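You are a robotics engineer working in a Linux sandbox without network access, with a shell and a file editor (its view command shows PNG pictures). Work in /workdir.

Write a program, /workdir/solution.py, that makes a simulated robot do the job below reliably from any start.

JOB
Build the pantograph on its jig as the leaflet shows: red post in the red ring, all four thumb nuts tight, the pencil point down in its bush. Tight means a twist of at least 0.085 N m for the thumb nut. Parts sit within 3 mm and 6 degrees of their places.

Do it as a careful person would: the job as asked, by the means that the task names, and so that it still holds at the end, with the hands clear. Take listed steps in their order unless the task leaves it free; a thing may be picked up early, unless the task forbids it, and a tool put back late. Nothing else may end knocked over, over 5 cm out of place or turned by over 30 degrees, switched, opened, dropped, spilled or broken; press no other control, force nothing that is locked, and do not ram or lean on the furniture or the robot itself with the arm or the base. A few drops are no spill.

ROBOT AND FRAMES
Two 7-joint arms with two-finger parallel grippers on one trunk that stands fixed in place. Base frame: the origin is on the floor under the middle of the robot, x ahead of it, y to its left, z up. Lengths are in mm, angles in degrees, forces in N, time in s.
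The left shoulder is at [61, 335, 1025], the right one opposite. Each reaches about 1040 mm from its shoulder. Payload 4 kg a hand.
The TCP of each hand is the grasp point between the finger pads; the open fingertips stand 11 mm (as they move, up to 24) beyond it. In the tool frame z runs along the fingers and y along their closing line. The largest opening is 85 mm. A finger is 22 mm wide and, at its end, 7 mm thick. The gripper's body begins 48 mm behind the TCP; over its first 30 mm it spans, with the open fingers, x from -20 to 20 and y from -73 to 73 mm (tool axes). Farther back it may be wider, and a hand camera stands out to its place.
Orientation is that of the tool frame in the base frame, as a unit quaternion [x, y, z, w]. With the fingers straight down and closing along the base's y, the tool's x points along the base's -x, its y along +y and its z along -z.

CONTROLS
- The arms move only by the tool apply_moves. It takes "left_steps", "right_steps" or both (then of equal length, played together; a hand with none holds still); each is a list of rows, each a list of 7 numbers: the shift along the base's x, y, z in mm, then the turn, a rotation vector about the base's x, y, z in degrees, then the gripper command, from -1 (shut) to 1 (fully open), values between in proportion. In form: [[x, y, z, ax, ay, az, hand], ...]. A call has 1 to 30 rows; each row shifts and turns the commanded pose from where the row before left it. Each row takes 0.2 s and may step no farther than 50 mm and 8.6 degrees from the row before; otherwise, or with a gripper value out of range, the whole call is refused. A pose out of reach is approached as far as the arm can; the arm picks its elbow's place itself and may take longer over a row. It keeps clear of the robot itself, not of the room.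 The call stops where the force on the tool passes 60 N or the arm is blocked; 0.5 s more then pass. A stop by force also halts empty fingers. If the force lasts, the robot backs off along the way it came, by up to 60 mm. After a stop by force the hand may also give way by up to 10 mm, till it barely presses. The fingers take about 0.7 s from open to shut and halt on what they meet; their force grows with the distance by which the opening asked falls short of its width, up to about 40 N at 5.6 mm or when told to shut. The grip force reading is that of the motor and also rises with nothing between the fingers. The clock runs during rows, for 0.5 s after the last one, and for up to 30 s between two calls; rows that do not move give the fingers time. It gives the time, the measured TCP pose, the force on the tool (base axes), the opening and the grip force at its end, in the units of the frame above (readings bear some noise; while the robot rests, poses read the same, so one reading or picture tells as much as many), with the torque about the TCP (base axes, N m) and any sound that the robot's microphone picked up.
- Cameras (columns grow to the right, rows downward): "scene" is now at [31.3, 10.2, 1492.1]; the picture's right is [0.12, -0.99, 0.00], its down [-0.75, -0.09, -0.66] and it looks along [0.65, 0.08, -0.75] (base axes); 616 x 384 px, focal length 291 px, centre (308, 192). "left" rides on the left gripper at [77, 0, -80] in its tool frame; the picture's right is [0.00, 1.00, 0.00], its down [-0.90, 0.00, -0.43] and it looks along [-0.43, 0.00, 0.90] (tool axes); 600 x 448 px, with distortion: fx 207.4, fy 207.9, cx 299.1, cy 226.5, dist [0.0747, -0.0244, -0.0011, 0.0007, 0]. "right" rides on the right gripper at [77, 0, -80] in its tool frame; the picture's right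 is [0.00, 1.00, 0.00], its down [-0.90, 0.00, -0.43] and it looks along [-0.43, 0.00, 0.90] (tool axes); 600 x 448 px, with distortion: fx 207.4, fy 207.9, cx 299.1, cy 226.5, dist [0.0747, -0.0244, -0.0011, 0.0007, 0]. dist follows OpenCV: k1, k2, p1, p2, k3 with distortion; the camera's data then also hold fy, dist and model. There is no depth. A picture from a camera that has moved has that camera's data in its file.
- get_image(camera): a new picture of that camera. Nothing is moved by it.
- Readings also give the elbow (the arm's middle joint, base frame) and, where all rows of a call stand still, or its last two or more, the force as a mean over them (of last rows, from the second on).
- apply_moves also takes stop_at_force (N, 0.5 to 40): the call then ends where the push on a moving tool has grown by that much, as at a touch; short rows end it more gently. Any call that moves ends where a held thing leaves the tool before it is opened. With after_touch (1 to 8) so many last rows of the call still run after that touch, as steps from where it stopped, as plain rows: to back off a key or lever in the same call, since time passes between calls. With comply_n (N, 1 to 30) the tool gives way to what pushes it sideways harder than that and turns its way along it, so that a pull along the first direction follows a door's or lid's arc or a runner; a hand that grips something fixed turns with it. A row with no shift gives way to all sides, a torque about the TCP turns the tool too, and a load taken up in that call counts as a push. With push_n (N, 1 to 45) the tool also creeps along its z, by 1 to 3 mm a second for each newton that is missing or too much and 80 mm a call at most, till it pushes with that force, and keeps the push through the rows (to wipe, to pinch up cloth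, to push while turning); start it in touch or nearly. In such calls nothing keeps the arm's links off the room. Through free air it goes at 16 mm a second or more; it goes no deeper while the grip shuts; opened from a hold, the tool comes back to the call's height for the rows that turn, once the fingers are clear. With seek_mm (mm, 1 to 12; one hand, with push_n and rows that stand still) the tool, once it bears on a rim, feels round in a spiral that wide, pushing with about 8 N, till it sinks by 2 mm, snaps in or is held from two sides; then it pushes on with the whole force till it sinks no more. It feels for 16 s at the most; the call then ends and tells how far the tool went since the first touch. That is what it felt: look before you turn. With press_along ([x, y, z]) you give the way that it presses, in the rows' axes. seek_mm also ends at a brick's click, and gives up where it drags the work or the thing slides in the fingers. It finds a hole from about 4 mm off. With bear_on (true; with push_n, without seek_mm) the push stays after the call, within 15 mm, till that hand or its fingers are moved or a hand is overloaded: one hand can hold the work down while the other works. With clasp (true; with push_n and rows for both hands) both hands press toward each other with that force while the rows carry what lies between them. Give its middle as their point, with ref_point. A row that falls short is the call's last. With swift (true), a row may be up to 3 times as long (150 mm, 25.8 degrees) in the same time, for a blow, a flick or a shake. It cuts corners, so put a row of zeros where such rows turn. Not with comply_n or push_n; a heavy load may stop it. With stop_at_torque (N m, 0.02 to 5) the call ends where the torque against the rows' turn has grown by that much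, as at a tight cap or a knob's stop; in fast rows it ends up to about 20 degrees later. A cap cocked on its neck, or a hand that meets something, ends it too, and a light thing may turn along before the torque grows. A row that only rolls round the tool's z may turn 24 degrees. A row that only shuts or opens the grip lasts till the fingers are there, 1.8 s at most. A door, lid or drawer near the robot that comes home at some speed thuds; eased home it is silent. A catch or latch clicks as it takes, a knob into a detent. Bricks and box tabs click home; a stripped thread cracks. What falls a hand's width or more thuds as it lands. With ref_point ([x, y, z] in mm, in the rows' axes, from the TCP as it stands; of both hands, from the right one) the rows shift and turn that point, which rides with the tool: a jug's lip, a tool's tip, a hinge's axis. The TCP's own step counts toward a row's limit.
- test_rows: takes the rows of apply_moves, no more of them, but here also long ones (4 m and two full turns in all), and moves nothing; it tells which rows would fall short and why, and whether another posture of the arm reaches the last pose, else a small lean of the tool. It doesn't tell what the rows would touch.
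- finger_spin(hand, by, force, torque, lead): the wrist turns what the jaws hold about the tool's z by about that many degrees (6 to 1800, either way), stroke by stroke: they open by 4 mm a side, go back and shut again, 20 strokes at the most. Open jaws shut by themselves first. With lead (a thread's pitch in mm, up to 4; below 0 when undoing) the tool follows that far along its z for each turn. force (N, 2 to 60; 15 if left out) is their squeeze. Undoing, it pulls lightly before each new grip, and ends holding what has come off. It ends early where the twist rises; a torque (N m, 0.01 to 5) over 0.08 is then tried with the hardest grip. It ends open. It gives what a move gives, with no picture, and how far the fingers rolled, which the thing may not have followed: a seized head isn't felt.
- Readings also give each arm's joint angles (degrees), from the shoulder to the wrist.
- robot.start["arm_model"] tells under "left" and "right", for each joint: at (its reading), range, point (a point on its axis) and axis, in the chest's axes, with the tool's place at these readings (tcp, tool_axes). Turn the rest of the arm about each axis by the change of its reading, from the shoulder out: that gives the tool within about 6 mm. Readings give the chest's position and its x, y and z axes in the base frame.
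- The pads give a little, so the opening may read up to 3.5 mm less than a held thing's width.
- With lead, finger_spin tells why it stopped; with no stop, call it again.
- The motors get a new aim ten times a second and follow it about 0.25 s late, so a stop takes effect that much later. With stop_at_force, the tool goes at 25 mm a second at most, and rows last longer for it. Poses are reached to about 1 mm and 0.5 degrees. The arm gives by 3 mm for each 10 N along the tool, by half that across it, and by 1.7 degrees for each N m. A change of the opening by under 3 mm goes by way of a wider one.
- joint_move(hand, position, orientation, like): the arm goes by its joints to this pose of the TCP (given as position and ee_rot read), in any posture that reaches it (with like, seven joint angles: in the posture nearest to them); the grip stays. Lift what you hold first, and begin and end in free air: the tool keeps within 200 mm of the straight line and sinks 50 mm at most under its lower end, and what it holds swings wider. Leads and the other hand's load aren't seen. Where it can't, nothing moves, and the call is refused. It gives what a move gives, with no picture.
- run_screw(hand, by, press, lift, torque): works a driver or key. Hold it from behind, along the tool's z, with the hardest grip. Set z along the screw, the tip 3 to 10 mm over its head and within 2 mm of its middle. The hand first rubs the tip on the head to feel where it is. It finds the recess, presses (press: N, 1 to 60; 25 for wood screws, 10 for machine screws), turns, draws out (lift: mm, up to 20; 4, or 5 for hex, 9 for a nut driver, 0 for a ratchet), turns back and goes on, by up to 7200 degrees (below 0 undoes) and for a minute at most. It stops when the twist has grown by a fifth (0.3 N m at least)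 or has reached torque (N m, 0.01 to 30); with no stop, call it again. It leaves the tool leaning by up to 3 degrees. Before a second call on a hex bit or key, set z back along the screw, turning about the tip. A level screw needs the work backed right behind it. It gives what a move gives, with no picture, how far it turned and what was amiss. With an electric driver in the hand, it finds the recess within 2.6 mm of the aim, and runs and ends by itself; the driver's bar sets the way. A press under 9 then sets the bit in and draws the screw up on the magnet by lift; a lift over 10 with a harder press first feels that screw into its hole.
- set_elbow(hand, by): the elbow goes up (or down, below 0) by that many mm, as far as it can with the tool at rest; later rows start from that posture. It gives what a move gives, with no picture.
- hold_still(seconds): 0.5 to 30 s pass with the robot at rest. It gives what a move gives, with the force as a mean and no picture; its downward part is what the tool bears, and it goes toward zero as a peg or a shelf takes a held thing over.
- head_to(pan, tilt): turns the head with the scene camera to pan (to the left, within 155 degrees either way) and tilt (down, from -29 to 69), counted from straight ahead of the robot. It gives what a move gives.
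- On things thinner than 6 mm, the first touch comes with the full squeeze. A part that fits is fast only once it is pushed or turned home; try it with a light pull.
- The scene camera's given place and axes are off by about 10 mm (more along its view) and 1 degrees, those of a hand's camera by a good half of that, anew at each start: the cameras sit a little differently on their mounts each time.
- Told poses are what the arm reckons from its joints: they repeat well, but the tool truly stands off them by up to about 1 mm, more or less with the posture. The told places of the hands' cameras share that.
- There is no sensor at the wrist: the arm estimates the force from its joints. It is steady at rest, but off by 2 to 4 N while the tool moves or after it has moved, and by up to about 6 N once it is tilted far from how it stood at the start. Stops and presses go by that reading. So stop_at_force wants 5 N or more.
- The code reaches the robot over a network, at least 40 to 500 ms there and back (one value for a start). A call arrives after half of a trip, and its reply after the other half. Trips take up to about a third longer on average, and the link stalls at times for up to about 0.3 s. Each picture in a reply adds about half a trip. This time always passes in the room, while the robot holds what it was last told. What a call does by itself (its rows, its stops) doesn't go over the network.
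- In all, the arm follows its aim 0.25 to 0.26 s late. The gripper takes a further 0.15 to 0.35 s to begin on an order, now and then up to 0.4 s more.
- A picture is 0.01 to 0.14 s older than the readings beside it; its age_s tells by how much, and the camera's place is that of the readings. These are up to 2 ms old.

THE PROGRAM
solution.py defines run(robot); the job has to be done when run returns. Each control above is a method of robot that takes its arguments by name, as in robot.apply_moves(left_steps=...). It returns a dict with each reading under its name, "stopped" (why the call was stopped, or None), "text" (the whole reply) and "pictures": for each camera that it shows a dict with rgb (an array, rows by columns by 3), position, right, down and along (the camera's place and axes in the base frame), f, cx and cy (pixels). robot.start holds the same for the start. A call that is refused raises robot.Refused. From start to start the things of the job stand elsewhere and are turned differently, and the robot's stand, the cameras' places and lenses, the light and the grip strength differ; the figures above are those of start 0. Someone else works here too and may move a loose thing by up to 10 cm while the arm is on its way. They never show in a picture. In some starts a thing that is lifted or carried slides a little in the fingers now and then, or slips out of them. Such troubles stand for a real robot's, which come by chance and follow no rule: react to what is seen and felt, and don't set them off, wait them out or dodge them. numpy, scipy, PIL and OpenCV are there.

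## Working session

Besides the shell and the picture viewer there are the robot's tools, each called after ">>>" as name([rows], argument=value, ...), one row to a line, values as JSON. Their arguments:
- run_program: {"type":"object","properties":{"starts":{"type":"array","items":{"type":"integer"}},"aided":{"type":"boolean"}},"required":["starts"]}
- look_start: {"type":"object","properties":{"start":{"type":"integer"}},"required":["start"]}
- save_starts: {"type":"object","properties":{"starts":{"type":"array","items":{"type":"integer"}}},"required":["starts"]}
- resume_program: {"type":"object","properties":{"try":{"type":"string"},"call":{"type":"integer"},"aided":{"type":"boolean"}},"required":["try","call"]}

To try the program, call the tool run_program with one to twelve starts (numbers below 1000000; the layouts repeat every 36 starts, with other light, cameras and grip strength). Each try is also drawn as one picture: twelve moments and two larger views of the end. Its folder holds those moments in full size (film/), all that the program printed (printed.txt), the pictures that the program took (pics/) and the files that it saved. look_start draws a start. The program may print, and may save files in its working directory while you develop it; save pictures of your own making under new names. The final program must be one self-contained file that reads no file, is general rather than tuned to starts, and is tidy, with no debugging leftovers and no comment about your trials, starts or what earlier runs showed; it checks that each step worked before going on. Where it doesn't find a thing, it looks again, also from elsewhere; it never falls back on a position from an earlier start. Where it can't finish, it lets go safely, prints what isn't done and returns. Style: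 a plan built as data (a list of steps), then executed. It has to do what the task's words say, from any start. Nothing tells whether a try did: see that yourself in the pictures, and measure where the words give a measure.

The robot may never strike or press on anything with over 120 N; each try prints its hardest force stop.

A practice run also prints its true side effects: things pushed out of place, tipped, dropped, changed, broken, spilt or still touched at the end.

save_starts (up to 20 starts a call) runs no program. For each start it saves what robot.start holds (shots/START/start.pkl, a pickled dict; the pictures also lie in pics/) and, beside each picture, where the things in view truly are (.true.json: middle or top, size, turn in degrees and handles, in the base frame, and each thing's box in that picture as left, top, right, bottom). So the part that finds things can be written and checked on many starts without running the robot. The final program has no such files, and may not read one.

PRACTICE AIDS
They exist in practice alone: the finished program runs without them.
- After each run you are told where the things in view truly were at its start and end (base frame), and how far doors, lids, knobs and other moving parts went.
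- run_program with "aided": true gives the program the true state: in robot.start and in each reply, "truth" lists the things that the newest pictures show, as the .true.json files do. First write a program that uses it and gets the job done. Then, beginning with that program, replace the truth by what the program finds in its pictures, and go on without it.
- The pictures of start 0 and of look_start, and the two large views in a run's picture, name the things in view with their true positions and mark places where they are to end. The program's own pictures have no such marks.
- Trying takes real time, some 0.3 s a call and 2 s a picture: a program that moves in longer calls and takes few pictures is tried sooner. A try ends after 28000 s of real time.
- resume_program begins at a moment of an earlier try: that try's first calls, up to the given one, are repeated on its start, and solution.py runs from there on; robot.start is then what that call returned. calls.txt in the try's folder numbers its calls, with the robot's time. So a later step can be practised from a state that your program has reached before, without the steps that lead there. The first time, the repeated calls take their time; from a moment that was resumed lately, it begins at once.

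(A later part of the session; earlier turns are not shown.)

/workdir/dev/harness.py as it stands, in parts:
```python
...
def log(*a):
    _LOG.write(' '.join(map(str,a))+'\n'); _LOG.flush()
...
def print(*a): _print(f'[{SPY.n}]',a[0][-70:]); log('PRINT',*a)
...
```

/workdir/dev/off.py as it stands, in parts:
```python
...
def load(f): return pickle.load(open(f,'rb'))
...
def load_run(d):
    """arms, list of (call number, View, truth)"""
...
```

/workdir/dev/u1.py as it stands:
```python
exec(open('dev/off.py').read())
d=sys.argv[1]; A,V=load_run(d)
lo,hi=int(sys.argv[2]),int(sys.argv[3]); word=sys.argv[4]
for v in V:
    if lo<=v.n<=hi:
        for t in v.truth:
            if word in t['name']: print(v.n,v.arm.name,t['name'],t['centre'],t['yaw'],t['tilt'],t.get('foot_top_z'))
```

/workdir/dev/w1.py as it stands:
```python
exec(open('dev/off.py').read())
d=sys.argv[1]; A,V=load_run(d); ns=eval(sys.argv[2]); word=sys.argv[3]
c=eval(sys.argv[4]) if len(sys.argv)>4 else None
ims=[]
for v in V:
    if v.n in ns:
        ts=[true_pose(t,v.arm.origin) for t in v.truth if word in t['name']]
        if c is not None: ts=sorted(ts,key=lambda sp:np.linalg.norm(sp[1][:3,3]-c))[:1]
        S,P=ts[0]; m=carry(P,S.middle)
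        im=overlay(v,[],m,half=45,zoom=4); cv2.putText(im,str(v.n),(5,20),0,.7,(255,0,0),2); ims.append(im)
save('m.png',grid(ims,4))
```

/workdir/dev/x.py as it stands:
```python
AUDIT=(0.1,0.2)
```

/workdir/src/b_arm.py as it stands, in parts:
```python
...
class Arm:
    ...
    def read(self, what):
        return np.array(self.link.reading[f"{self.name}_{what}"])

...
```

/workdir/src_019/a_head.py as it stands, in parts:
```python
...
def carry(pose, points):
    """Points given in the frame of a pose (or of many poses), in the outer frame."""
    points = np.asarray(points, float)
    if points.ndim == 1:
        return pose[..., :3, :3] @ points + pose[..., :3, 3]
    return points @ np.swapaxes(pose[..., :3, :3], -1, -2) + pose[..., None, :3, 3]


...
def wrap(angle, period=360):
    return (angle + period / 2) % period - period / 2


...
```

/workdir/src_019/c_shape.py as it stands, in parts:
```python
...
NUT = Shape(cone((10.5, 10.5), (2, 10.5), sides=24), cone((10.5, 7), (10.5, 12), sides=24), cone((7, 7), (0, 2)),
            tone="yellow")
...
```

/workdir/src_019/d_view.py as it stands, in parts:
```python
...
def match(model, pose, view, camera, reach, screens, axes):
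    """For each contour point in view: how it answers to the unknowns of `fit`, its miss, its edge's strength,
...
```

```bash
cd /workdir; for k in RED_POST BLACK_POST NUT PENCIL BAR; do echo == $k; for s in 60 61 62 63 64 65 66 67 68 69 70 71; do echo -n "$s: "; grep -E "OFFSET [A-Z_]*$k" runs/020_start$s/log.txt | awk '{printf "%s/%s ", $3,$5}'; echo; done; done; for s in 60 61 62 63 64 65 67 68 69 70 71; do echo -n "$s: "; grep -E "TWIST|AUDIT|SCREW" runs/020_start$s/log.txt | sed 's/SCREW.*/\n    /; s/TWIST //; s/, 782.0//; s/\.0)/)/' | tr '\n' ' '; echo; done
```

```text
== RED_POST
60: 0.49/0.66 
61: 0.56/0.64 
62: 0.54/0.74 
63: 0.88/0.63 
64: 0.4/0.61 
65: 0.67/0.71 
66: 3.77/0.64 3.63/0.69 3.18/0.71 inf/0.45 inf/0.44 inf/0.46 4.28/0.49 3.48/0.71 
67: 3.03/0.67 0.51/0.62 
68: 0.62/0.58 
69: 1.1/0.48 
70: 0.24/0.6 
71: inf/0.25 0.89/0.67 
== BLACK_POST
60: 0.86/0.7 0.53/0.76 0.57/0.8 
61: 1.74/0.52 0.61/0.73 1.24/0.52 
62: 0.47/0.77 0.35/0.75 1.39/0.52 
63: 0.93/0.75 0.77/0.64 0.69/0.71 
64: 0.85/0.68 0.98/0.69 0.57/0.76 
65: 0.87/0.8 1.13/0.7 1.05/0.81 
66: 
67: 0.78/0.67 0.53/0.73 0.47/0.75 
68: 0.61/0.79 0.85/0.59 0.88/0.66 
69: inf/0.47 1.27/0.53 1.21/0.63 1.05/0.62 
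70: 0.91/0.64 1.5/0.5 0.32/0.55 
71: 0.98/0.8 0.7/0.66 1.16/0.71 
== NUT
60: 0.79/0.91 0.74/0.93 0.71/0.91 1.15/0.88 0.62/0.93 0.68/0.89 0.92/0.87 1.01/0.93 
61: 1.52/0.66 1.17/0.57 0.81/0.88 1.01/0.91 1.52/0.57 1.59/0.59 1.6/0.71 0.83/0.72 
62: 0.94/0.76 0.93/0.73 1.15/0.91 1.43/0.94 1.18/0.68 1.64/0.9 1.2/0.96 1.56/0.87 
63: 0.94/0.89 0.82/0.85 1.02/0.88 1.17/0.91 inf/0.25 inf/0.23 inf/0.26 inf/0.27 inf/0.11 inf/0.15 0.93/0.93 1.32/0.9 0.79/0.94 1.39/0.87 
64: 1.24/0.96 1.26/0.95 0.92/0.95 1.05/0.95 1.17/0.94 1.23/0.93 1.08/0.93 1.47/0.93 
65: 0.72/0.92 0.79/0.88 1.08/0.94 1.04/0.93 0.72/0.91 1.08/0.9 0.94/0.93 0.94/0.91 
66: 
67: 1.6/0.94 0.99/0.95 1.35/0.92 1.35/0.82 1.0/0.95 1.07/0.93 1.52/0.89 1.27/0.86 
68: 1.11/0.94 0.72/0.94 1.57/0.9 1.57/0.71 0.63/0.96 1.56/0.76 1.3/0.81 1.45/0.9 
69: 0.94/0.88 0.7/0.84 0.88/0.62 0.66/0.6 0.8/0.8 0.95/0.58 0.71/0.61 1.32/0.59 
70: 1.15/0.75 0.64/0.67 1.17/0.75 1.11/0.76 1.18/0.63 1.43/0.54 1.01/0.79 1.23/0.77 
71: 1.05/0.96 1.06/0.87 0.73/0.94 0.93/0.92 1.01/0.85 0.99/0.83 1.08/0.96 0.98/0.9 
== PENCIL
60: 1.32/0.67 
61: 5.49/0.57 10.08/0.57 3.03/0.72 10.35/0.57 1.08/0.74 
62: 3.62/0.51 5.01/0.62 1.79/0.71 
63: 1.05/0.61 
64: 1.41/0.69 
65: 1.52/0.63 
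66: 
67: 1.07/0.64 
68: 1.55/0.66 
69: 3.84/0.64 4.33/0.68 4.88/0.57 1.06/0.71 
70: 7.9/0.5 7.15/0.64 5.19/0.71 8.21/0.63 5.2/0.72 8.7/0.6 5.0/0.72 7.43/0.63 
71: 11.48/0.57 1.76/0.63 
== BAR
60: 0.69/0.97 0.2/0.94 1.17/0.85 1.24/0.92 
61: 0.46/0.95 0.67/0.92 1.21/0.77 1.85/0.8 
62: 0.93/0.96 1.13/0.93 1.09/0.84 1.05/0.88 
63: 0.62/0.95 1.08/0.92 1.06/0.81 1.42/0.84 
64: 0.33/0.96 0.52/0.95 1.1/0.86 1.09/0.9 
65: 0.74/0.97 1.13/0.94 1.0/0.82 0.99/0.88 
66: 
67: 0.58/0.96 0.71/0.91 0.87/0.85 1.45/0.87 
68: 0.7/0.95 0.86/0.9 1.64/0.76 2.13/0.85 
69: 0.39/0.94 0.78/0.86 1.98/0.75 2.88/0.8 
70: 0.6/0.95 1.21/0.9 1.69/0.75 2.41/0.86 
71: 0.65/0.95 1.16/0.91 0.96/0.85 0.78/0.85 
60:       0.08 (-63) 0.04 (-67) 0.12 (-71) 0.2 (-72) AUDIT 0.1 (-76) AUDIT 0.2 (-78)       0.07 (-59) 0.1 (-64) 0.11 (-69) 0.27 (-73)       0.23 (-74)       0.01 (176.0, 783) 0.03 (170.0, 783) 0.11 (163.0, 783) 0.06 (156.0, 783) 0.09 (-109) 0.04 (-113) 0.34 (-118) 
61:       0.1 (-57) 0.02 (-62) 0.2 (-67) AUDIT 0.1 (-74) AUDIT 0.2 (-77)       0.1 (-48) 0.12 (-52) 0.06 (-53) 0.03 (-53) 0.07 (-53) 0.16 (-57)       0.08 (-62) 0.2 (-67)       0.1 (-55) 0.11 (-61) 0.1 (-66) 0.18 (-70) 
62:       0.07 (-69) 0.01 (-69) 0.11 (-71) 0.14 (-76) AUDIT 0.1 (-83) AUDIT 0.2 (-83)       0.16 (-44)       0.14 (-71)       -0.12 (-63) -0.01 (-64) 0.2 (-69) 
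63:       0.11 (-75) 0.19 (-78) AUDIT 0.1 (-81) AUDIT 0.2 (-82)       0.16 (-54)       0.16 (-65)       0.12 (117) 0.18 (112) 
64:       0.11 (-75) 0.12 (-80) 0.16 (-83) AUDIT 0.1 (-90) AUDIT 0.2 (-91)       0.11 (-52) 0.14 (-56)       0.08 (-64) 0.19 (-68)       0.1 (-57) 0.16 (-63) 
65:       -0.05 (-55) 0.06 (-61) 0.12 (-65) AUDIT 0.1 (-74) AUDIT 0.2 (-74)       0.14 (-47)       0.05 (-62) 0.14 (-66)       0.09 (-56) 0.11 (-60) 0.26 (-64) 
67:       0.04 (-66) -0.02 (-66) 0.2 (-66) AUDIT 0.1 (-74) AUDIT 0.2 (-79)       0.04 (-55) 0.12 (-59) 0.1 (-64) 0.15 (-68)       0.06 (-61) 0.21 (-66)       0.2 (-53) 
68:       0.08 (-68) 0.13 (-72) AUDIT 0.1 (-76) AUDIT 0.2 (-78)       0.03 (-52) 0.1 (-56) 0.2 (-60)       0.18 (-72)       0.08 (-64) 0.18 (-66) 
69:       0.16 (-85) AUDIT 0.1 (-93) AUDIT 0.2 (-96)       0.08 (-55) 0.12 (-55) 0.18 (-59)       0.06 (-76) 0.02 (-76) 0.21 (-76)       0.18 (-72) 
70:       0.11 (-63) 0.12 (-68) AUDIT 0.1 (-75) AUDIT 0.2 (-79)       0.12 (-49)       0.07 (-62) 0.05 (-67) 0.2 (-70)       0.12 (-52) 0.09 (-56) 0.07 (-60) 0.1 (-64) 0.14 (-64) 
71:       0.06 (-66) 0.12 (-70) 0.16 (-73) AUDIT 0.1 (-79) AUDIT 0.2 (-80)       0.06 (-51) 0.16 (-56)       0.08 (-65) 0.14 (-69)       0.1 (-66) 0.14 (-69) 
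```

```bash
cd /workdir && cat > dev/w5.py <<'E'
exec(open('dev/off.py').read())
import re
pts=[]
for d in sys.argv[1:]:
    A,V=load_run(d); r=load(d+'/rec.pkl'); L=open(d+'/log.txt').read().split('\n'); VV={v.n:v for v in V}
    y0=None; last=None; out=[]; want=False
    for l in L:
        if l.startswith('PUT NUT'): want=True
        m=re.match(r'  #(\d+) pic',l)
        if m and want:
            v=VV[int(m.group(1))]; W=(v.arm.origin@v.tool)[:3,3]; t=min([t for t in v.truth if 'nut' in t['name']],key=lambda t:np.linalg.norm(t['centre']-W)); y0=t['yaw']; want=False
        if l.startswith('SCREW'): out.append('\n   ')
        m=re.match(r'(TWIST|AUDIT|BEFORE) ?(\S+)? \((\S+), (\S+)\)',l)
        if m:
            a=wrap(y0-float(m.group(3)))
            if m.group(1)=='BEFORE':
                if out[-1]=='\n   ': out.append(f'[{a:.0f}]')
            else:
                out.append(f'{m.group(1)[0]}{m.group(2)}@{a:.0f}')
                if m.group(1)=='TWIST': pts.append((a,float(m.group(2))))
    print(d,*out)
pts=np.array(pts)
for lo in range(-30,40,3):
    s=pts[(pts[:,0]>=lo)&(pts[:,0]<lo+3),1]
    if len(s): print(lo,len(s),s.mean().round(3),s.std().round(3),np.sort(s))
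E
python3 dev/w5.py runs/020_start{60,61,62,63,64,65,67,68,69,70,71}
```

```text
runs/020_start60 
    [-17] T0.08@-11 T0.04@-7 T0.12@-3 T0.2@-2 A0.1@2 A0.2@4 
    [-21] T0.07@-15 T0.1@-10 T0.11@-5 T0.27@-1 
    [-18] T0.23@-17 
    [55] T0.01@62 T0.03@68 T0.11@75 T0.06@82 T0.09@-13 T0.04@-9 T0.34@-4
runs/020_start61 
    [-18] T0.1@-17 T0.02@-12 T0.2@-7 A0.1@0 A0.2@3 
    [-17] T0.1@-11 T0.12@-7 T0.06@-6 T0.03@-6 T0.07@-6 T0.16@-2 
    [-16] T0.08@-11 T0.2@-6 
    [-18] T0.1@-16 T0.11@-10 T0.1@-5 T0.18@-1
runs/020_start62 
    [-16] T0.07@-10 T0.01@-10 T0.11@-8 T0.14@-3 A0.1@4 A0.2@4 
    [-16] T0.16@-10 
    [-17] T0.14@-11 
    [-21] T-0.12@-16 T-0.01@-15 T0.2@-10
runs/020_start63 
    [-7] T0.11@-3 T0.19@0 A0.1@3 A0.2@4 
    [-9] T0.16@-7 
    [-11] T0.16@-6 
    [-14] T0.12@-10 T0.18@-5
runs/020_start64 
    [-17] T0.11@-12 T0.12@-7 T0.16@-4 A0.1@3 A0.2@4 
    [-10] T0.11@-8 T0.14@-4 
    [-14] T0.08@-11 T0.19@-7 
    [-20] T0.1@-15 T0.16@-9
runs/020_start65 
    [-23] T-0.05@-15 T0.06@-9 T0.12@-5 A0.1@4 A0.2@4 
    [-11] T0.14@-7 
    [-15] T0.05@-12 T0.14@-8 
    [-16] T0.09@-12 T0.11@-8 T0.26@-4
runs/020_start67 
    [-14] T0.04@-10 T-0.02@-10 T0.2@-10 A0.1@-2 A0.2@3 
    [-14] T0.04@-14 T0.12@-10 T0.1@-5 T0.15@-1 
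    [-15] T0.06@-14 T0.21@-9 
    [-13] T0.2@-8
runs/020_start68 
    [-11] T0.08@-6 T0.13@-2 A0.1@2 A0.2@4 
    [-9] T0.03@-8 T0.1@-4 T0.2@0 
    [-9] T0.18@-5 
    [-12] T0.08@-8 T0.18@-6
runs/020_start69 
    [-11] T0.16@-8 A0.1@0 A0.2@3 
    [1] T0.08@1 T0.12@1 T0.18@5 
    [-8] T0.06@-4 T0.02@-4 T0.21@-4 
    [-14] T0.18@-9
runs/020_start70 
    [-17] T0.11@-13 T0.12@-8 A0.1@-1 A0.2@3 
    [-16] T0.12@-10 
    [-16] T0.07@-13 T0.05@-8 T0.2@-5 
    [-11] T0.12@-8 T0.09@-4 T0.07@0 T0.1@4 T0.14@4
runs/020_start71 
    [-17] T0.06@-11 T0.12@-7 T0.16@-4 A0.1@2 A0.2@3 
    [-14] T0.06@-9 T0.16@-4 
    [-13] T0.08@-8 T0.14@-4 
    [-13] T0.1@-8 T0.14@-5
-18 4 0.078 0.126 [-0.12  0.1   0.1   0.23]
-15 9 0.053 0.05 [-0.05 -0.01  0.04  0.06  0.07  0.07  0.09  0.1   0.11]
-12 22 0.093 0.054 [-0.02  0.01  0.02  0.04  0.05  0.06  0.07  0.08  0.08  0.08  0.09  0.1   0.1   0.11  0.11  0.12  0.12  0.12  0.14  0.16  0.2   0.2 ]
-9 27 0.119 0.052 [0.03 0.04 0.04 0.05 0.06 0.06 0.08 0.08 0.1  0.11 0.11 0.11 0.12 0.12 0.12 0.12 0.12 0.14 0.14 0.16 0.16 0.16 0.18 0.19 0.2  0.2  0.21]
-6 27 0.139 0.069 [0.02 0.03 0.06 0.06 0.07 0.08 0.09 0.1  0.1  0.1  0.11 0.12 0.14 0.14 0.14 0.16 0.16 0.16 0.16 0.18 0.18 0.18 0.2  0.2  0.21 0.26 0.34]
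-3 9 0.162 0.047 [0.11 0.12 0.13 0.14 0.15 0.16 0.18 0.2  0.27]
0 5 0.132 0.054 [0.07 0.08 0.12 0.19 0.2 ]
3 3 0.14 0.033 [0.1  0.14 0.18]
```

```bash
cd /workdir && cat > dev/w6.py <<'E'
exec(open('dev/off.py').read())
import re
D=[]
for d in sys.argv[1:]:
    r=load(d+'/rec.pkl'); R=r['rec']; L=open(d+'/log.txt').read().split('\n'); out=[]
    for i,l in enumerate(L):
        if l.startswith('SCREW'): p=np.array([float(x) for x in re.search(r'\[(.*)\]',l).group(1).split()]); out.append('\n   ')
        if l.startswith('TWIST'):
            ns=[int(m.split()[0][1:]) for m in L[i-7:i] if m.startswith('  #') and ' pic' not in m][-5:]
            k,kw,_=R[ns[0]-1]; h='left' if 'left_steps' in kw else 'right'; c=carry(r['extra'][h][0],p)
            rd=[R[n-1][2] for n in ns]
            raw=np.array([x[h+'_torque'][2] for x in rd]); F=np.array([x[h+'_contact_force'] for x in rd]); arm=np.array(rd[1][h+'_position'])-c
            cor=raw+np.cross(arm,F)[:,2]/1000; dF=F[1:3].mean(0)-F[3:].mean(0)
            f=lambda v:v[1:3].mean()-v[3:].mean()
            D.append((raw[1]-raw[2],raw[3]-raw[4],np.linalg.norm(dF[:2])))
            out.append(f'{f(raw):.2f}/{f(cor):.2f}(r{np.hypot(*arm[:2]):.0f} F{np.linalg.norm(dF[:2]):.0f} g{rd[2][h+"_gripper_force"]:.0f})')
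    print(d[5:],*out)
D=np.array(D); print(D.mean(0),D.std(0))
E
python3 dev/w6.py runs/020_start{60,61,62,65,67,69,70}; grep -il crack runs/*/log.txt
```

```text
020_start60 
    0.08/0.07(r1 F2 g26) 0.04/0.04(r1 F0 g26) 0.12/0.12(r1 F1 g25) 0.20/0.20(r0 F1 g26) 
    0.07/0.07(r2 F0 g26) 0.10/0.10(r2 F1 g26) 0.11/0.11(r2 F1 g26) 0.27/0.27(r2 F1 g26) 
    0.23/0.23(r1 F0 g26) 
    0.01/0.01(r7 F1 g26) 0.03/0.04(r6 F0 g26) 0.11/0.13(r7 F3 g26) 0.06/0.07(r6 F2 g26) 0.09/0.09(r6 F0 g25) 0.04/0.05(r6 F2 g25) 0.34/0.35(r6 F2 g26)
020_start61 
    0.10/0.10(r1 F3 g26) 0.02/0.01(r0 F1 g26) 0.20/0.19(r0 F0 g26) 
    0.10/0.10(r0 F1 g26) 0.12/0.12(r1 F2 g26) 0.06/0.06(r1 F1 g26) 0.03/0.03(r0 F1 g26) 0.07/0.07(r0 F2 g25) 0.16/0.16(r0 F2 g26) 
    0.08/0.08(r1 F0 g25) 0.20/0.20(r1 F0 g26) 
    0.10/0.10(r2 F1 g26) 0.11/0.11(r2 F1 g26) 0.10/0.10(r2 F0 g26) 0.18/0.19(r2 F4 g26)
020_start62 
    0.07/0.06(r0 F1 g24) 0.01/0.01(r1 F1 g25) 0.11/0.11(r1 F1 g24) 0.14/0.13(r0 F1 g25) 
    0.16/0.16(r0 F0 g25) 
    0.14/0.13(r0 F1 g25) 
    -0.12/-0.12(r4 F1 g25) -0.01/-0.02(r4 F2 g25) 0.20/0.20(r4 F1 g25)
020_start65 
    -0.05/-0.05(r0 F1 g24) 0.06/0.06(r0 F0 g24) 0.12/0.13(r0 F1 g24) 
    0.14/0.14(r0 F1 g24) 
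    0.05/0.05(r0 F1 g24) 0.14/0.14(r0 F1 g24) 
    0.09/0.09(r3 F1 g24) 0.11/0.11(r3 F0 g24) 0.26/0.26(r3 F1 g24)
020_start67 
    0.04/0.03(r0 F0 g20) -0.02/-0.02(r1 F1 g20) 0.20/0.20(r1 F1 g20) 
    0.04/0.04(r0 F0 g20) 0.12/0.12(r0 F0 g20) 0.10/0.10(r0 F0 g19) 0.15/0.15(r0 F1 g20) 
    0.06/0.05(r0 F2 g20) 0.21/0.21(r0 F1 g20) 
    0.20/0.19(r1 F1 g19)
020_start69 
    0.17/0.16(r0 F0 g35) 
    0.08/0.08(r0 F0 g35) 0.12/0.12(r0 F0 g35) 0.17/0.17(r0 F0 g35) 
    0.06/0.05(r1 F0 g35) 0.01/0.01(r1 F2 g35) 0.21/0.21(r1 F2 g35) 
    0.17/0.17(r3 F1 g35)
020_start70 
    0.11/0.11(r1 F1 g34) 0.12/0.13(r0 F1 g34) 
    0.12/0.13(r1 F1 g34) 
    0.07/0.07(r0 F2 g34) 0.05/0.06(r0 F1 g34) 0.20/0.20(r0 F1 g34) 
    0.11/0.12(r0 F0 g34) 0.09/0.09(r0 F2 g34) 0.07/0.07(r1 F1 g34) 0.10/0.10(r0 F1 g34) 0.14/0.14(r0 F1 g34)
[ 0. -0.  1.] [0.02 0.02 0.78]
```

```bash
cd /workdir && cat dev/v2.py; grep -E "OFFSET PENCIL" runs/020_start{70,61,69,71,62}/log.txt | cut -c6-; grep -E "OFFSET RED" runs/020_start{66,67}/log.txt | cut -c6-;  python3 dev/u1.py runs/020_start70 470 500 pencil | head -3; python3 dev/u1.py runs/020_start66 60 110 red;  grep -vE "^  #|SEEN" runs/020_start66/log.txt | head -30 | cut -c1-170
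```

```text
exec(open('dev/off.py').read())
ims=[]
for d,k in (('runs/017_start53',-3),('runs/017_start52',-2),('runs/017_start44',-2)):
    A,V=load_run(d); r=load(d+'/rec.pkl')
    n,_,o=[x for x in r['notes'] if x[1]=='offset'][k]
    vs=[v for v in V if v.n<=n][-2:]
    S=globals()[o['shape']]
    part=Thing(S,o['pose']); built=[Thing(globals()[a],b) for a,b in o['built']]
    found = best_of(fit(S, shifted(part.pose, Z * lift), vs, SEATED, (5, 4, 3, 2, 1.5), near(part, [JIG, *JIG_FITTINGS,*built])) for lift in (0, 6, 12))
    print(found.score,found.count,vec(found.pose),[v.pose[:3,3] for v in vs])
    for v in vs: ims+= [overlay(v,[],part.middle,60,3),overlay(v,[(S,part.pose)],part.middle,60,3)]
save('m.png',grid(ims,4))
020_start70/log.txt:OFFSET PENCIL 7.9 fit 0.5 [ 0.38  1.59  7.37 -0.99 -3.02 -0.31]
020_start70/log.txt:OFFSET PENCIL 7.15 fit 0.64 [-0.38  1.05  6.68 -1.03 -2.43  0.45]
020_start70/log.txt:OFFSET PENCIL 5.19 fit 0.71 [ 1.28  1.78  4.55 -0.7  -0.04  0.29]
020_start70/log.txt:OFFSET PENCIL 8.21 fit 0.63 [-0.34  1.    7.73 -1.37 -2.67  0.55]
020_start70/log.txt:OFFSET PENCIL 5.2 fit 0.72 [ 1.25  1.45  4.72 -0.55  0.04  0.14]
020_start70/log.txt:OFFSET PENCIL 8.7 fit 0.6 [-0.5   0.94  8.16 -1.63 -2.83  0.55]
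020_start70/log.txt:OFFSET PENCIL 5.0 fit 0.72 [ 0.98  1.42  4.58 -0.5   0.16  0.12]
020_start70/log.txt:OFFSET PENCIL 7.43 fit 0.63 [-0.47  1.2   6.91 -1.07 -2.46  0.49]
020_start61/log.txt:OFFSET PENCIL 5.49 fit 0.57 [ 1.62  1.25  4.82 -1.74 -2.25 -0.22]
020_start61/log.txt:OFFSET PENCIL 10.08 fit 0.57 [ 1.04  3.45  9.38 -0.11 -2.23  0.14]
020_start61/log.txt:OFFSET PENCIL 3.03 fit 0.72 [ 0.29  0.24  2.64 -1.83  0.21  0.35]
020_start61/log.txt:OFFSET PENCIL 10.35 fit 0.57 [ 1.02  3.51  9.71  0.13 -2.04  0.1 ]
020_start61/log.txt:OFFSET PENCIL 1.08 fit 0.74 [ 0.6   0.72  0.42 -0.25 -0.88  0.39]
020_start69/log.txt:OFFSET PENCIL 3.84 fit 0.64 [ 0.48  0.61  3.62 -0.83 -1.24 -0.56]
020_start69/log.txt:OFFSET PENCIL 4.33 fit 0.68 [ 0.02  1.01  4.   -0.64 -1.32 -0.94]
020_start69/log.txt:OFFSET PENCIL 4.88 fit 0.57 [ 0.96 -0.31  4.45 -1.99  1.08  0.07]
020_start69/log.txt:OFFSET PENCIL 1.06 fit 0.71 [ 0.37  1.21  0.29  1.45 -0.08 -1.24]
020_start71/log.txt:OFFSET PENCIL 11.48 fit 0.57 [-0.82  1.16 11.26 -0.73 -1.36 -0.55]
020_start71/log.txt:OFFSET PENCIL 1.76 fit 0.63 [-1.94  0.86  0.11  1.06  0.68  0.49]
020_start62/log.txt:OFFSET PENCIL 3.62 fit 0.51 [ 0.94  1.64  3.04  0.04 -2.03 -0.17]
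020_start62/log.txt:OFFSET PENCIL 5.01 fit 0.62 [ 0.92  1.32  4.48 -0.82 -2.48 -0.75]
020_start62/log.txt:OFFSET PENCIL 1.79 fit 0.71 [ 1.46  1.72  0.32  1.23 -1.84 -1.12]
020_start66/log.txt:OFFSET RED_POST 3.77 fit 0.64 [ 0.1   0.17  2.45  4.04 -5.46  0.11]
020_start66/log.txt:OFFSET RED_POST 3.63 fit 0.69 [ 0.24  0.77  2.12  5.16 -5.89  1.33]
020_start66/log.txt:OFFSET RED_POST 3.18 fit 0.71 [ 0.38  0.4   1.44  4.98 -5.61  1.36]
020_start66/log.txt:OFFSET RED_POST inf fit 0.45 [ 0.22 -0.69  6.39 -1.01  0.69  1.03]
020_start66/log.txt:OFFSET RED_POST inf fit 0.44 [ 0.15 -0.4   6.41 -1.    0.84  0.7 ]
020_start66/log.txt:OFFSET RED_POST inf fit 0.46 [ 0.2   0.8   4.27  2.18 -0.62  1.05]
020_start66/log.txt:OFFSET RED_POST 4.28 fit 0.49 [ 0.02  1.06  4.23  2.36 -0.71  1.17]
020_start66/log.txt:OFFSET RED_POST 3.48 fit 0.71 [ 0.27  0.19  1.72  5.11 -5.56  0.88]
020_start67/log.txt:OFFSET RED_POST 3.03 fit 0.67 [-0.02  0.15  2.83  2.55 -0.32 -0.06]
020_start67/log.txt:OFFSET RED_POST 0.51 fit 0.62 [-0.27 -0.57 -0.01 -0.31  0.82 -0.6 ]
470 right short yellow pencil [528.0, -35.0, 795.0] -76.0 1 [753.0, 838.0]
472 right short yellow pencil [528.0, -35.0, 795.0] -76.0 1 [753.0, 838.0]
476 right short yellow pencil [528.0, -35.0, 795.0] -76.0 1 [753.0, 838.0]
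60 left red tracer post [555.0, -95.0, 742.0] 48.0 90 [735.0, 749.0]
62 left red tracer post [555.0, -95.0, 742.0] 48.0 90 [735.0, 749.0]
65 right red tracer post [555.0, -95.0, 742.0] 48.0 90 [735.0, 749.0]
67 right red tracer post [555.0, -95.0, 742.0] 48.0 90 [735.0, 749.0]
69 right red tracer post [555.0, -95.0, 742.0] 48.0 90 [735.0, 749.0]
73 right red tracer post [555.0, -95.0, 742.0] 48.0 90 [735.0, 749.0]
79 right red tracer post [607.0, -41.0, 767.0] 30.0 90 [760.0, 774.0]
85 right red tracer post [607.0, -42.0, 760.0] 30.0 90 [753.0, 767.0]
91 right red tracer post [600.0, 1.0, 782.0] 0.0 1 [759.0, 805.0]
98 right red tracer post [598.0, -1.0, 763.0] 0.0 9 [739.0, 787.0]
102 right red tracer post [598.0, -1.0, 763.0] 0.0 9 [739.0, 787.0]
106 right red tracer post [598.0, -1.0, 763.0] 0.0 9 [739.0, 787.0]
108 right red tracer post [598.0, -1.0, 763.0] 0.0 9 [739.0, 787.0]
110 right red tracer post [598.0, -1.0, 763.0] 0.0 9 [739.0, 787.0]
TASK 0 find the jig 
   felt True [14.89 45.32 23.7 ]
CAL left [600.43  -0.55 753.3 ] 0.46214416327809626 [-2.74  0.6  -7.17 -0.26 -0.25 -0.81] [0.98 1.   1.02]
   felt True [ 15.02 -45.09  23.77]
CAL right [600.     0.79 752.9 ] -0.1652229327952425 [-1.01 -3.17 -5.04 -0.75 -0.08  0.21] [1.   0.99 1.01]
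TASK 1 set the red post in the red ring 
SURVEY
CLOSER RED_POST 0.41 [-44.5 -95.3 -11.2] tilt 90
PICK RED_POST 0.47 [-44.1 -95.4 -11. ] tilt 90 right cost 10.9 w22 final False tool [ -37.29 -101.28   14.06] -> [ 12.54 -50.39  32.07] lean 15>15
   FIT confirm 0.57 43.0 [ 0.44 -0.2  -0.  ] [-0.   -0.   -0.46]
   felt False [ -36.92 -101.49   14.02]
PUT RED_POST 0.47 [-43.7 -95.6 -11. ] tilt 90 right cost 10.9 w22 final False tool [ -36.9  -101.53   14.06] -> [ 12.54 -50.39  32.07] lean 15>15
   felt False [ 12.54 -50.4   31.61]
PICK RED_POST 0.47 [  7.9 -42.7   7. ] tilt 90 right cost 6.9 w14 final True tool [  2.51 -33.32  30.08] -> [ -0.   -23.08  24.59] lean 38>53
   FIT confirm 0.58 49.0 [-1.01  0.04 -0.  ] [-0.   -0.    1.32]
   felt False [  1.25 -33.36  30.1 ]
PUT RED_POST 0.47 [  6.9 -42.7   7. ] tilt 90 right cost 6.9 w14 final True tool [  1.28 -33.4   30.07] -> [ -0.   -23.08  24.59] lean 38>53
   felt True [  0.04 -23.03  27.4 ]
OFFSET RED_POST 3.77 fit 0.64 [ 0.1   0.17  2.45  4.04 -5.46  0.11]
PRINT Trying to set the red post in the red ring: the red post does not sit in its place.
TASK 1 set the red post in the red ring AGAIN
OFFSET RED_POST 3.63 fit 0.69 [ 0.24  0.77  2.12  5.16 -5.89  1.33]
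SURVEY
CLOSER BLACK_POST 0.40 [ 270.1 -178.7  -16. ] tilt 90
CLOSER BLACK_POST 0.31 [ 328.6 -196.4   -7.3] tilt 78
PRINT Trying to set the red post in the red ring: no loose red post is to be seen.
TASK 1 set the red post in the red ring AGAIN
OFFSET RED_POST 3.18 fit 0.71 [ 0.38  0.4   1.44  4.98 -5.61  1.36]
SURVEY
CLOSER BLACK_POST 0.35 [146.  332.    0.4] tilt 90
```

```bash
cd /workdir && grep -A16 "PUT RED_POST 0.47 \[  6.9" runs/020_start66/log.txt | cut -c1-230; python3 - <<'E'
exec(open('dev/off.py').read())
for s in range(60,72):
    A,V=load_run(f'runs/020_start{s}'); r=load(f'runs/020_start{s}/rec.pkl'); out=[]
    VV={v.n:v for v in V}
    for n,k,o in r['notes']:
        if k=='offset' and ('POST' in o['shape'] or 'PENCIL' in o['shape']):
            v=VV[n]; S=globals()[o['shape']]; c=carry(v.arm.origin@o['pose'],S.middle)
            T=[t for t in v.truth if ('post' in t['name'] or 'pencil' in t['name']) and np.linalg.norm(t['centre']-c)<15]
            if T: out.append(f"{o['shape'][0]}:{T[0]['tilt']}/{o['r']:.1f}")
    print(s,*out)
E
python3 dev/w1.py runs/020_start66 "(91,98,102,106)" red; cp m.png m2.png;  python3 dev/w1.py runs/020_start70 "(470,472,476,478)" pencil; python3 -c "
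import cv2,numpy as np
cv2.imwrite('/workdir/m.png',np.vstack([cv2.imread('/workdir/m2.png'),cv2.imread('/workdir/m.png')]))"
```

```text
PUT RED_POST 0.47 [  6.9 -42.7   7. ] tilt 90 right cost 6.9 w14 final True tool [  1.28 -33.4   30.07] -> [ -0.   -23.08  24.59] lean 38>53
  #90 apply r t218.3 T719 [600.0, -22.6, 793.9] sw 52.7 0.2 tw -90.0 F [2.7, 1.4, -0.8] Tz -0.16 w 14.0 22.1 j7 89.6
  #91 pic right
  #92 apply r t219.5 T722 [600.0, -22.6, 793.9] sw 52.7 0.2 tw -90.0 F [2.8, 1.4, -1.1] Tz -0.16 w 14.0 21.8 j7 89.6
  #93 apply r t222.3 T726 [599.8, -22.7, 780.3] sw 52.9 -0.3 tw -90.4 F [2.2, 0.3, -0.4] Tz -0.18 w 14.0 21.6 j7 90.4 stopped in row 9 (right hand): FORCE;  now lies on the row's line, as far along as t
   felt True [  0.04 -23.03  27.4 ]
  #94 apply r t223.6 T727 [599.7, -22.4, 781.0] sw 52.3 -0.4 tw -90.3 F [2.7, 0.9, -0.7] Tz -0.04 w 26.1 0.1 j7 90.0
  #95 apply r t225.6 T729 [599.4, -21.5, 825.6] sw 52.3 -0.4 tw -90.3 F [1.4, -0.4, -0.6] Tz -0.04 w 26.1 0.0 j7 87.2
  #96 set_e r t228.9 T732 [600.1, -22.1, 825.6] sw 52.4 -0.5 tw -90.4 F [2.1, -0.1, 0.2] Tz -0.09 w 26.1 0.1 j7 130.6
  #97 apply r t231.9 T734 [509.2, 63.2, 815.8] sw 7.5 -12.9 tw -148.9 F [0.6, 0.1, -0.1] Tz 0.06 w 85.0 0.1 j7 30.0
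  #98 pic right
  #99 set_e r t234.1 T737 [508.8, 63.0, 815.5] sw 7.5 -12.9 tw -148.8 F [1.1, 0.7, -0.4] Tz 0.03 w 85.0 0.1 j7 8.2 right hand out of reach, approached as far as the arm can: row 1
  #100 set_e r t235.4 T738 [508.8, 63.1, 815.5] sw 7.5 -12.9 tw -148.8 F [0.9, -0.4, -0.6] Tz 0.04 w 85.0 0.0 j7 1.6 right hand out of reach, approached as far as the arm can: row 1
  #101 apply r t237.9 T740 [613.4, -109.1, 815.2] sw 7.8 -12.9 tw -148.6 F [-0.3, 0.2, 0.1] Tz 0.06 w 85.0 0.1 j7 23.8
  #102 pic right
OFFSET RED_POST 3.77 fit 0.64 [ 0.1   0.17  2.45  4.04 -5.46  0.11]
PRINT Trying to set the red post in the red ring: the red post does not sit in its place.
60 R:0/0.5 B:0/0.9 B:0/0.5 B:0/0.6 P:1/1.3
61 R:0/0.6 B:0/1.7 B:0/0.6 B:0/1.2 P:1/5.5 P:1/10.1 P:1/3.0 P:1/10.4 P:1/1.1
62 R:0/0.5 B:0/0.5 B:0/0.3 B:0/1.4 P:2/3.6 P:2/5.0 P:2/1.8
63 R:0/0.9 B:0/0.9 B:0/0.8 B:0/0.7 P:2/1.0
64 R:0/0.4 B:0/0.9 B:0/1.0 B:0/0.6 P:1/1.4
65 R:0/0.7 B:0/0.9 B:0/1.1 B:0/1.1 P:1/1.5
66 R:9/3.8 R:9/3.6 R:9/3.2 R:9/inf R:9/inf R:9/inf R:9/4.3 R:9/3.5
67 R:0/3.0 R:0/0.5 B:0/0.8 B:0/0.5 B:0/0.5 P:2/1.1
68 R:0/0.6 B:0/0.6 B:0/0.9 B:0/0.9 P:2/1.5
69 R:0/1.1 B:0/inf B:0/1.3 B:0/1.2 B:0/1.0 P:1/3.8 P:1/4.3 P:1/4.9 P:1/1.1
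70 R:0/0.2 B:0/0.9 B:0/1.5 B:0/0.3 P:1/7.9 P:1/7.2 P:1/5.2 P:1/8.2 P:1/5.2 P:1/8.7 P:1/5.0 P:1/7.4
71 R:0/0.9 B:0/1.0 B:0/0.7 B:0/1.2 P:0/11.5 P:0/1.8
```

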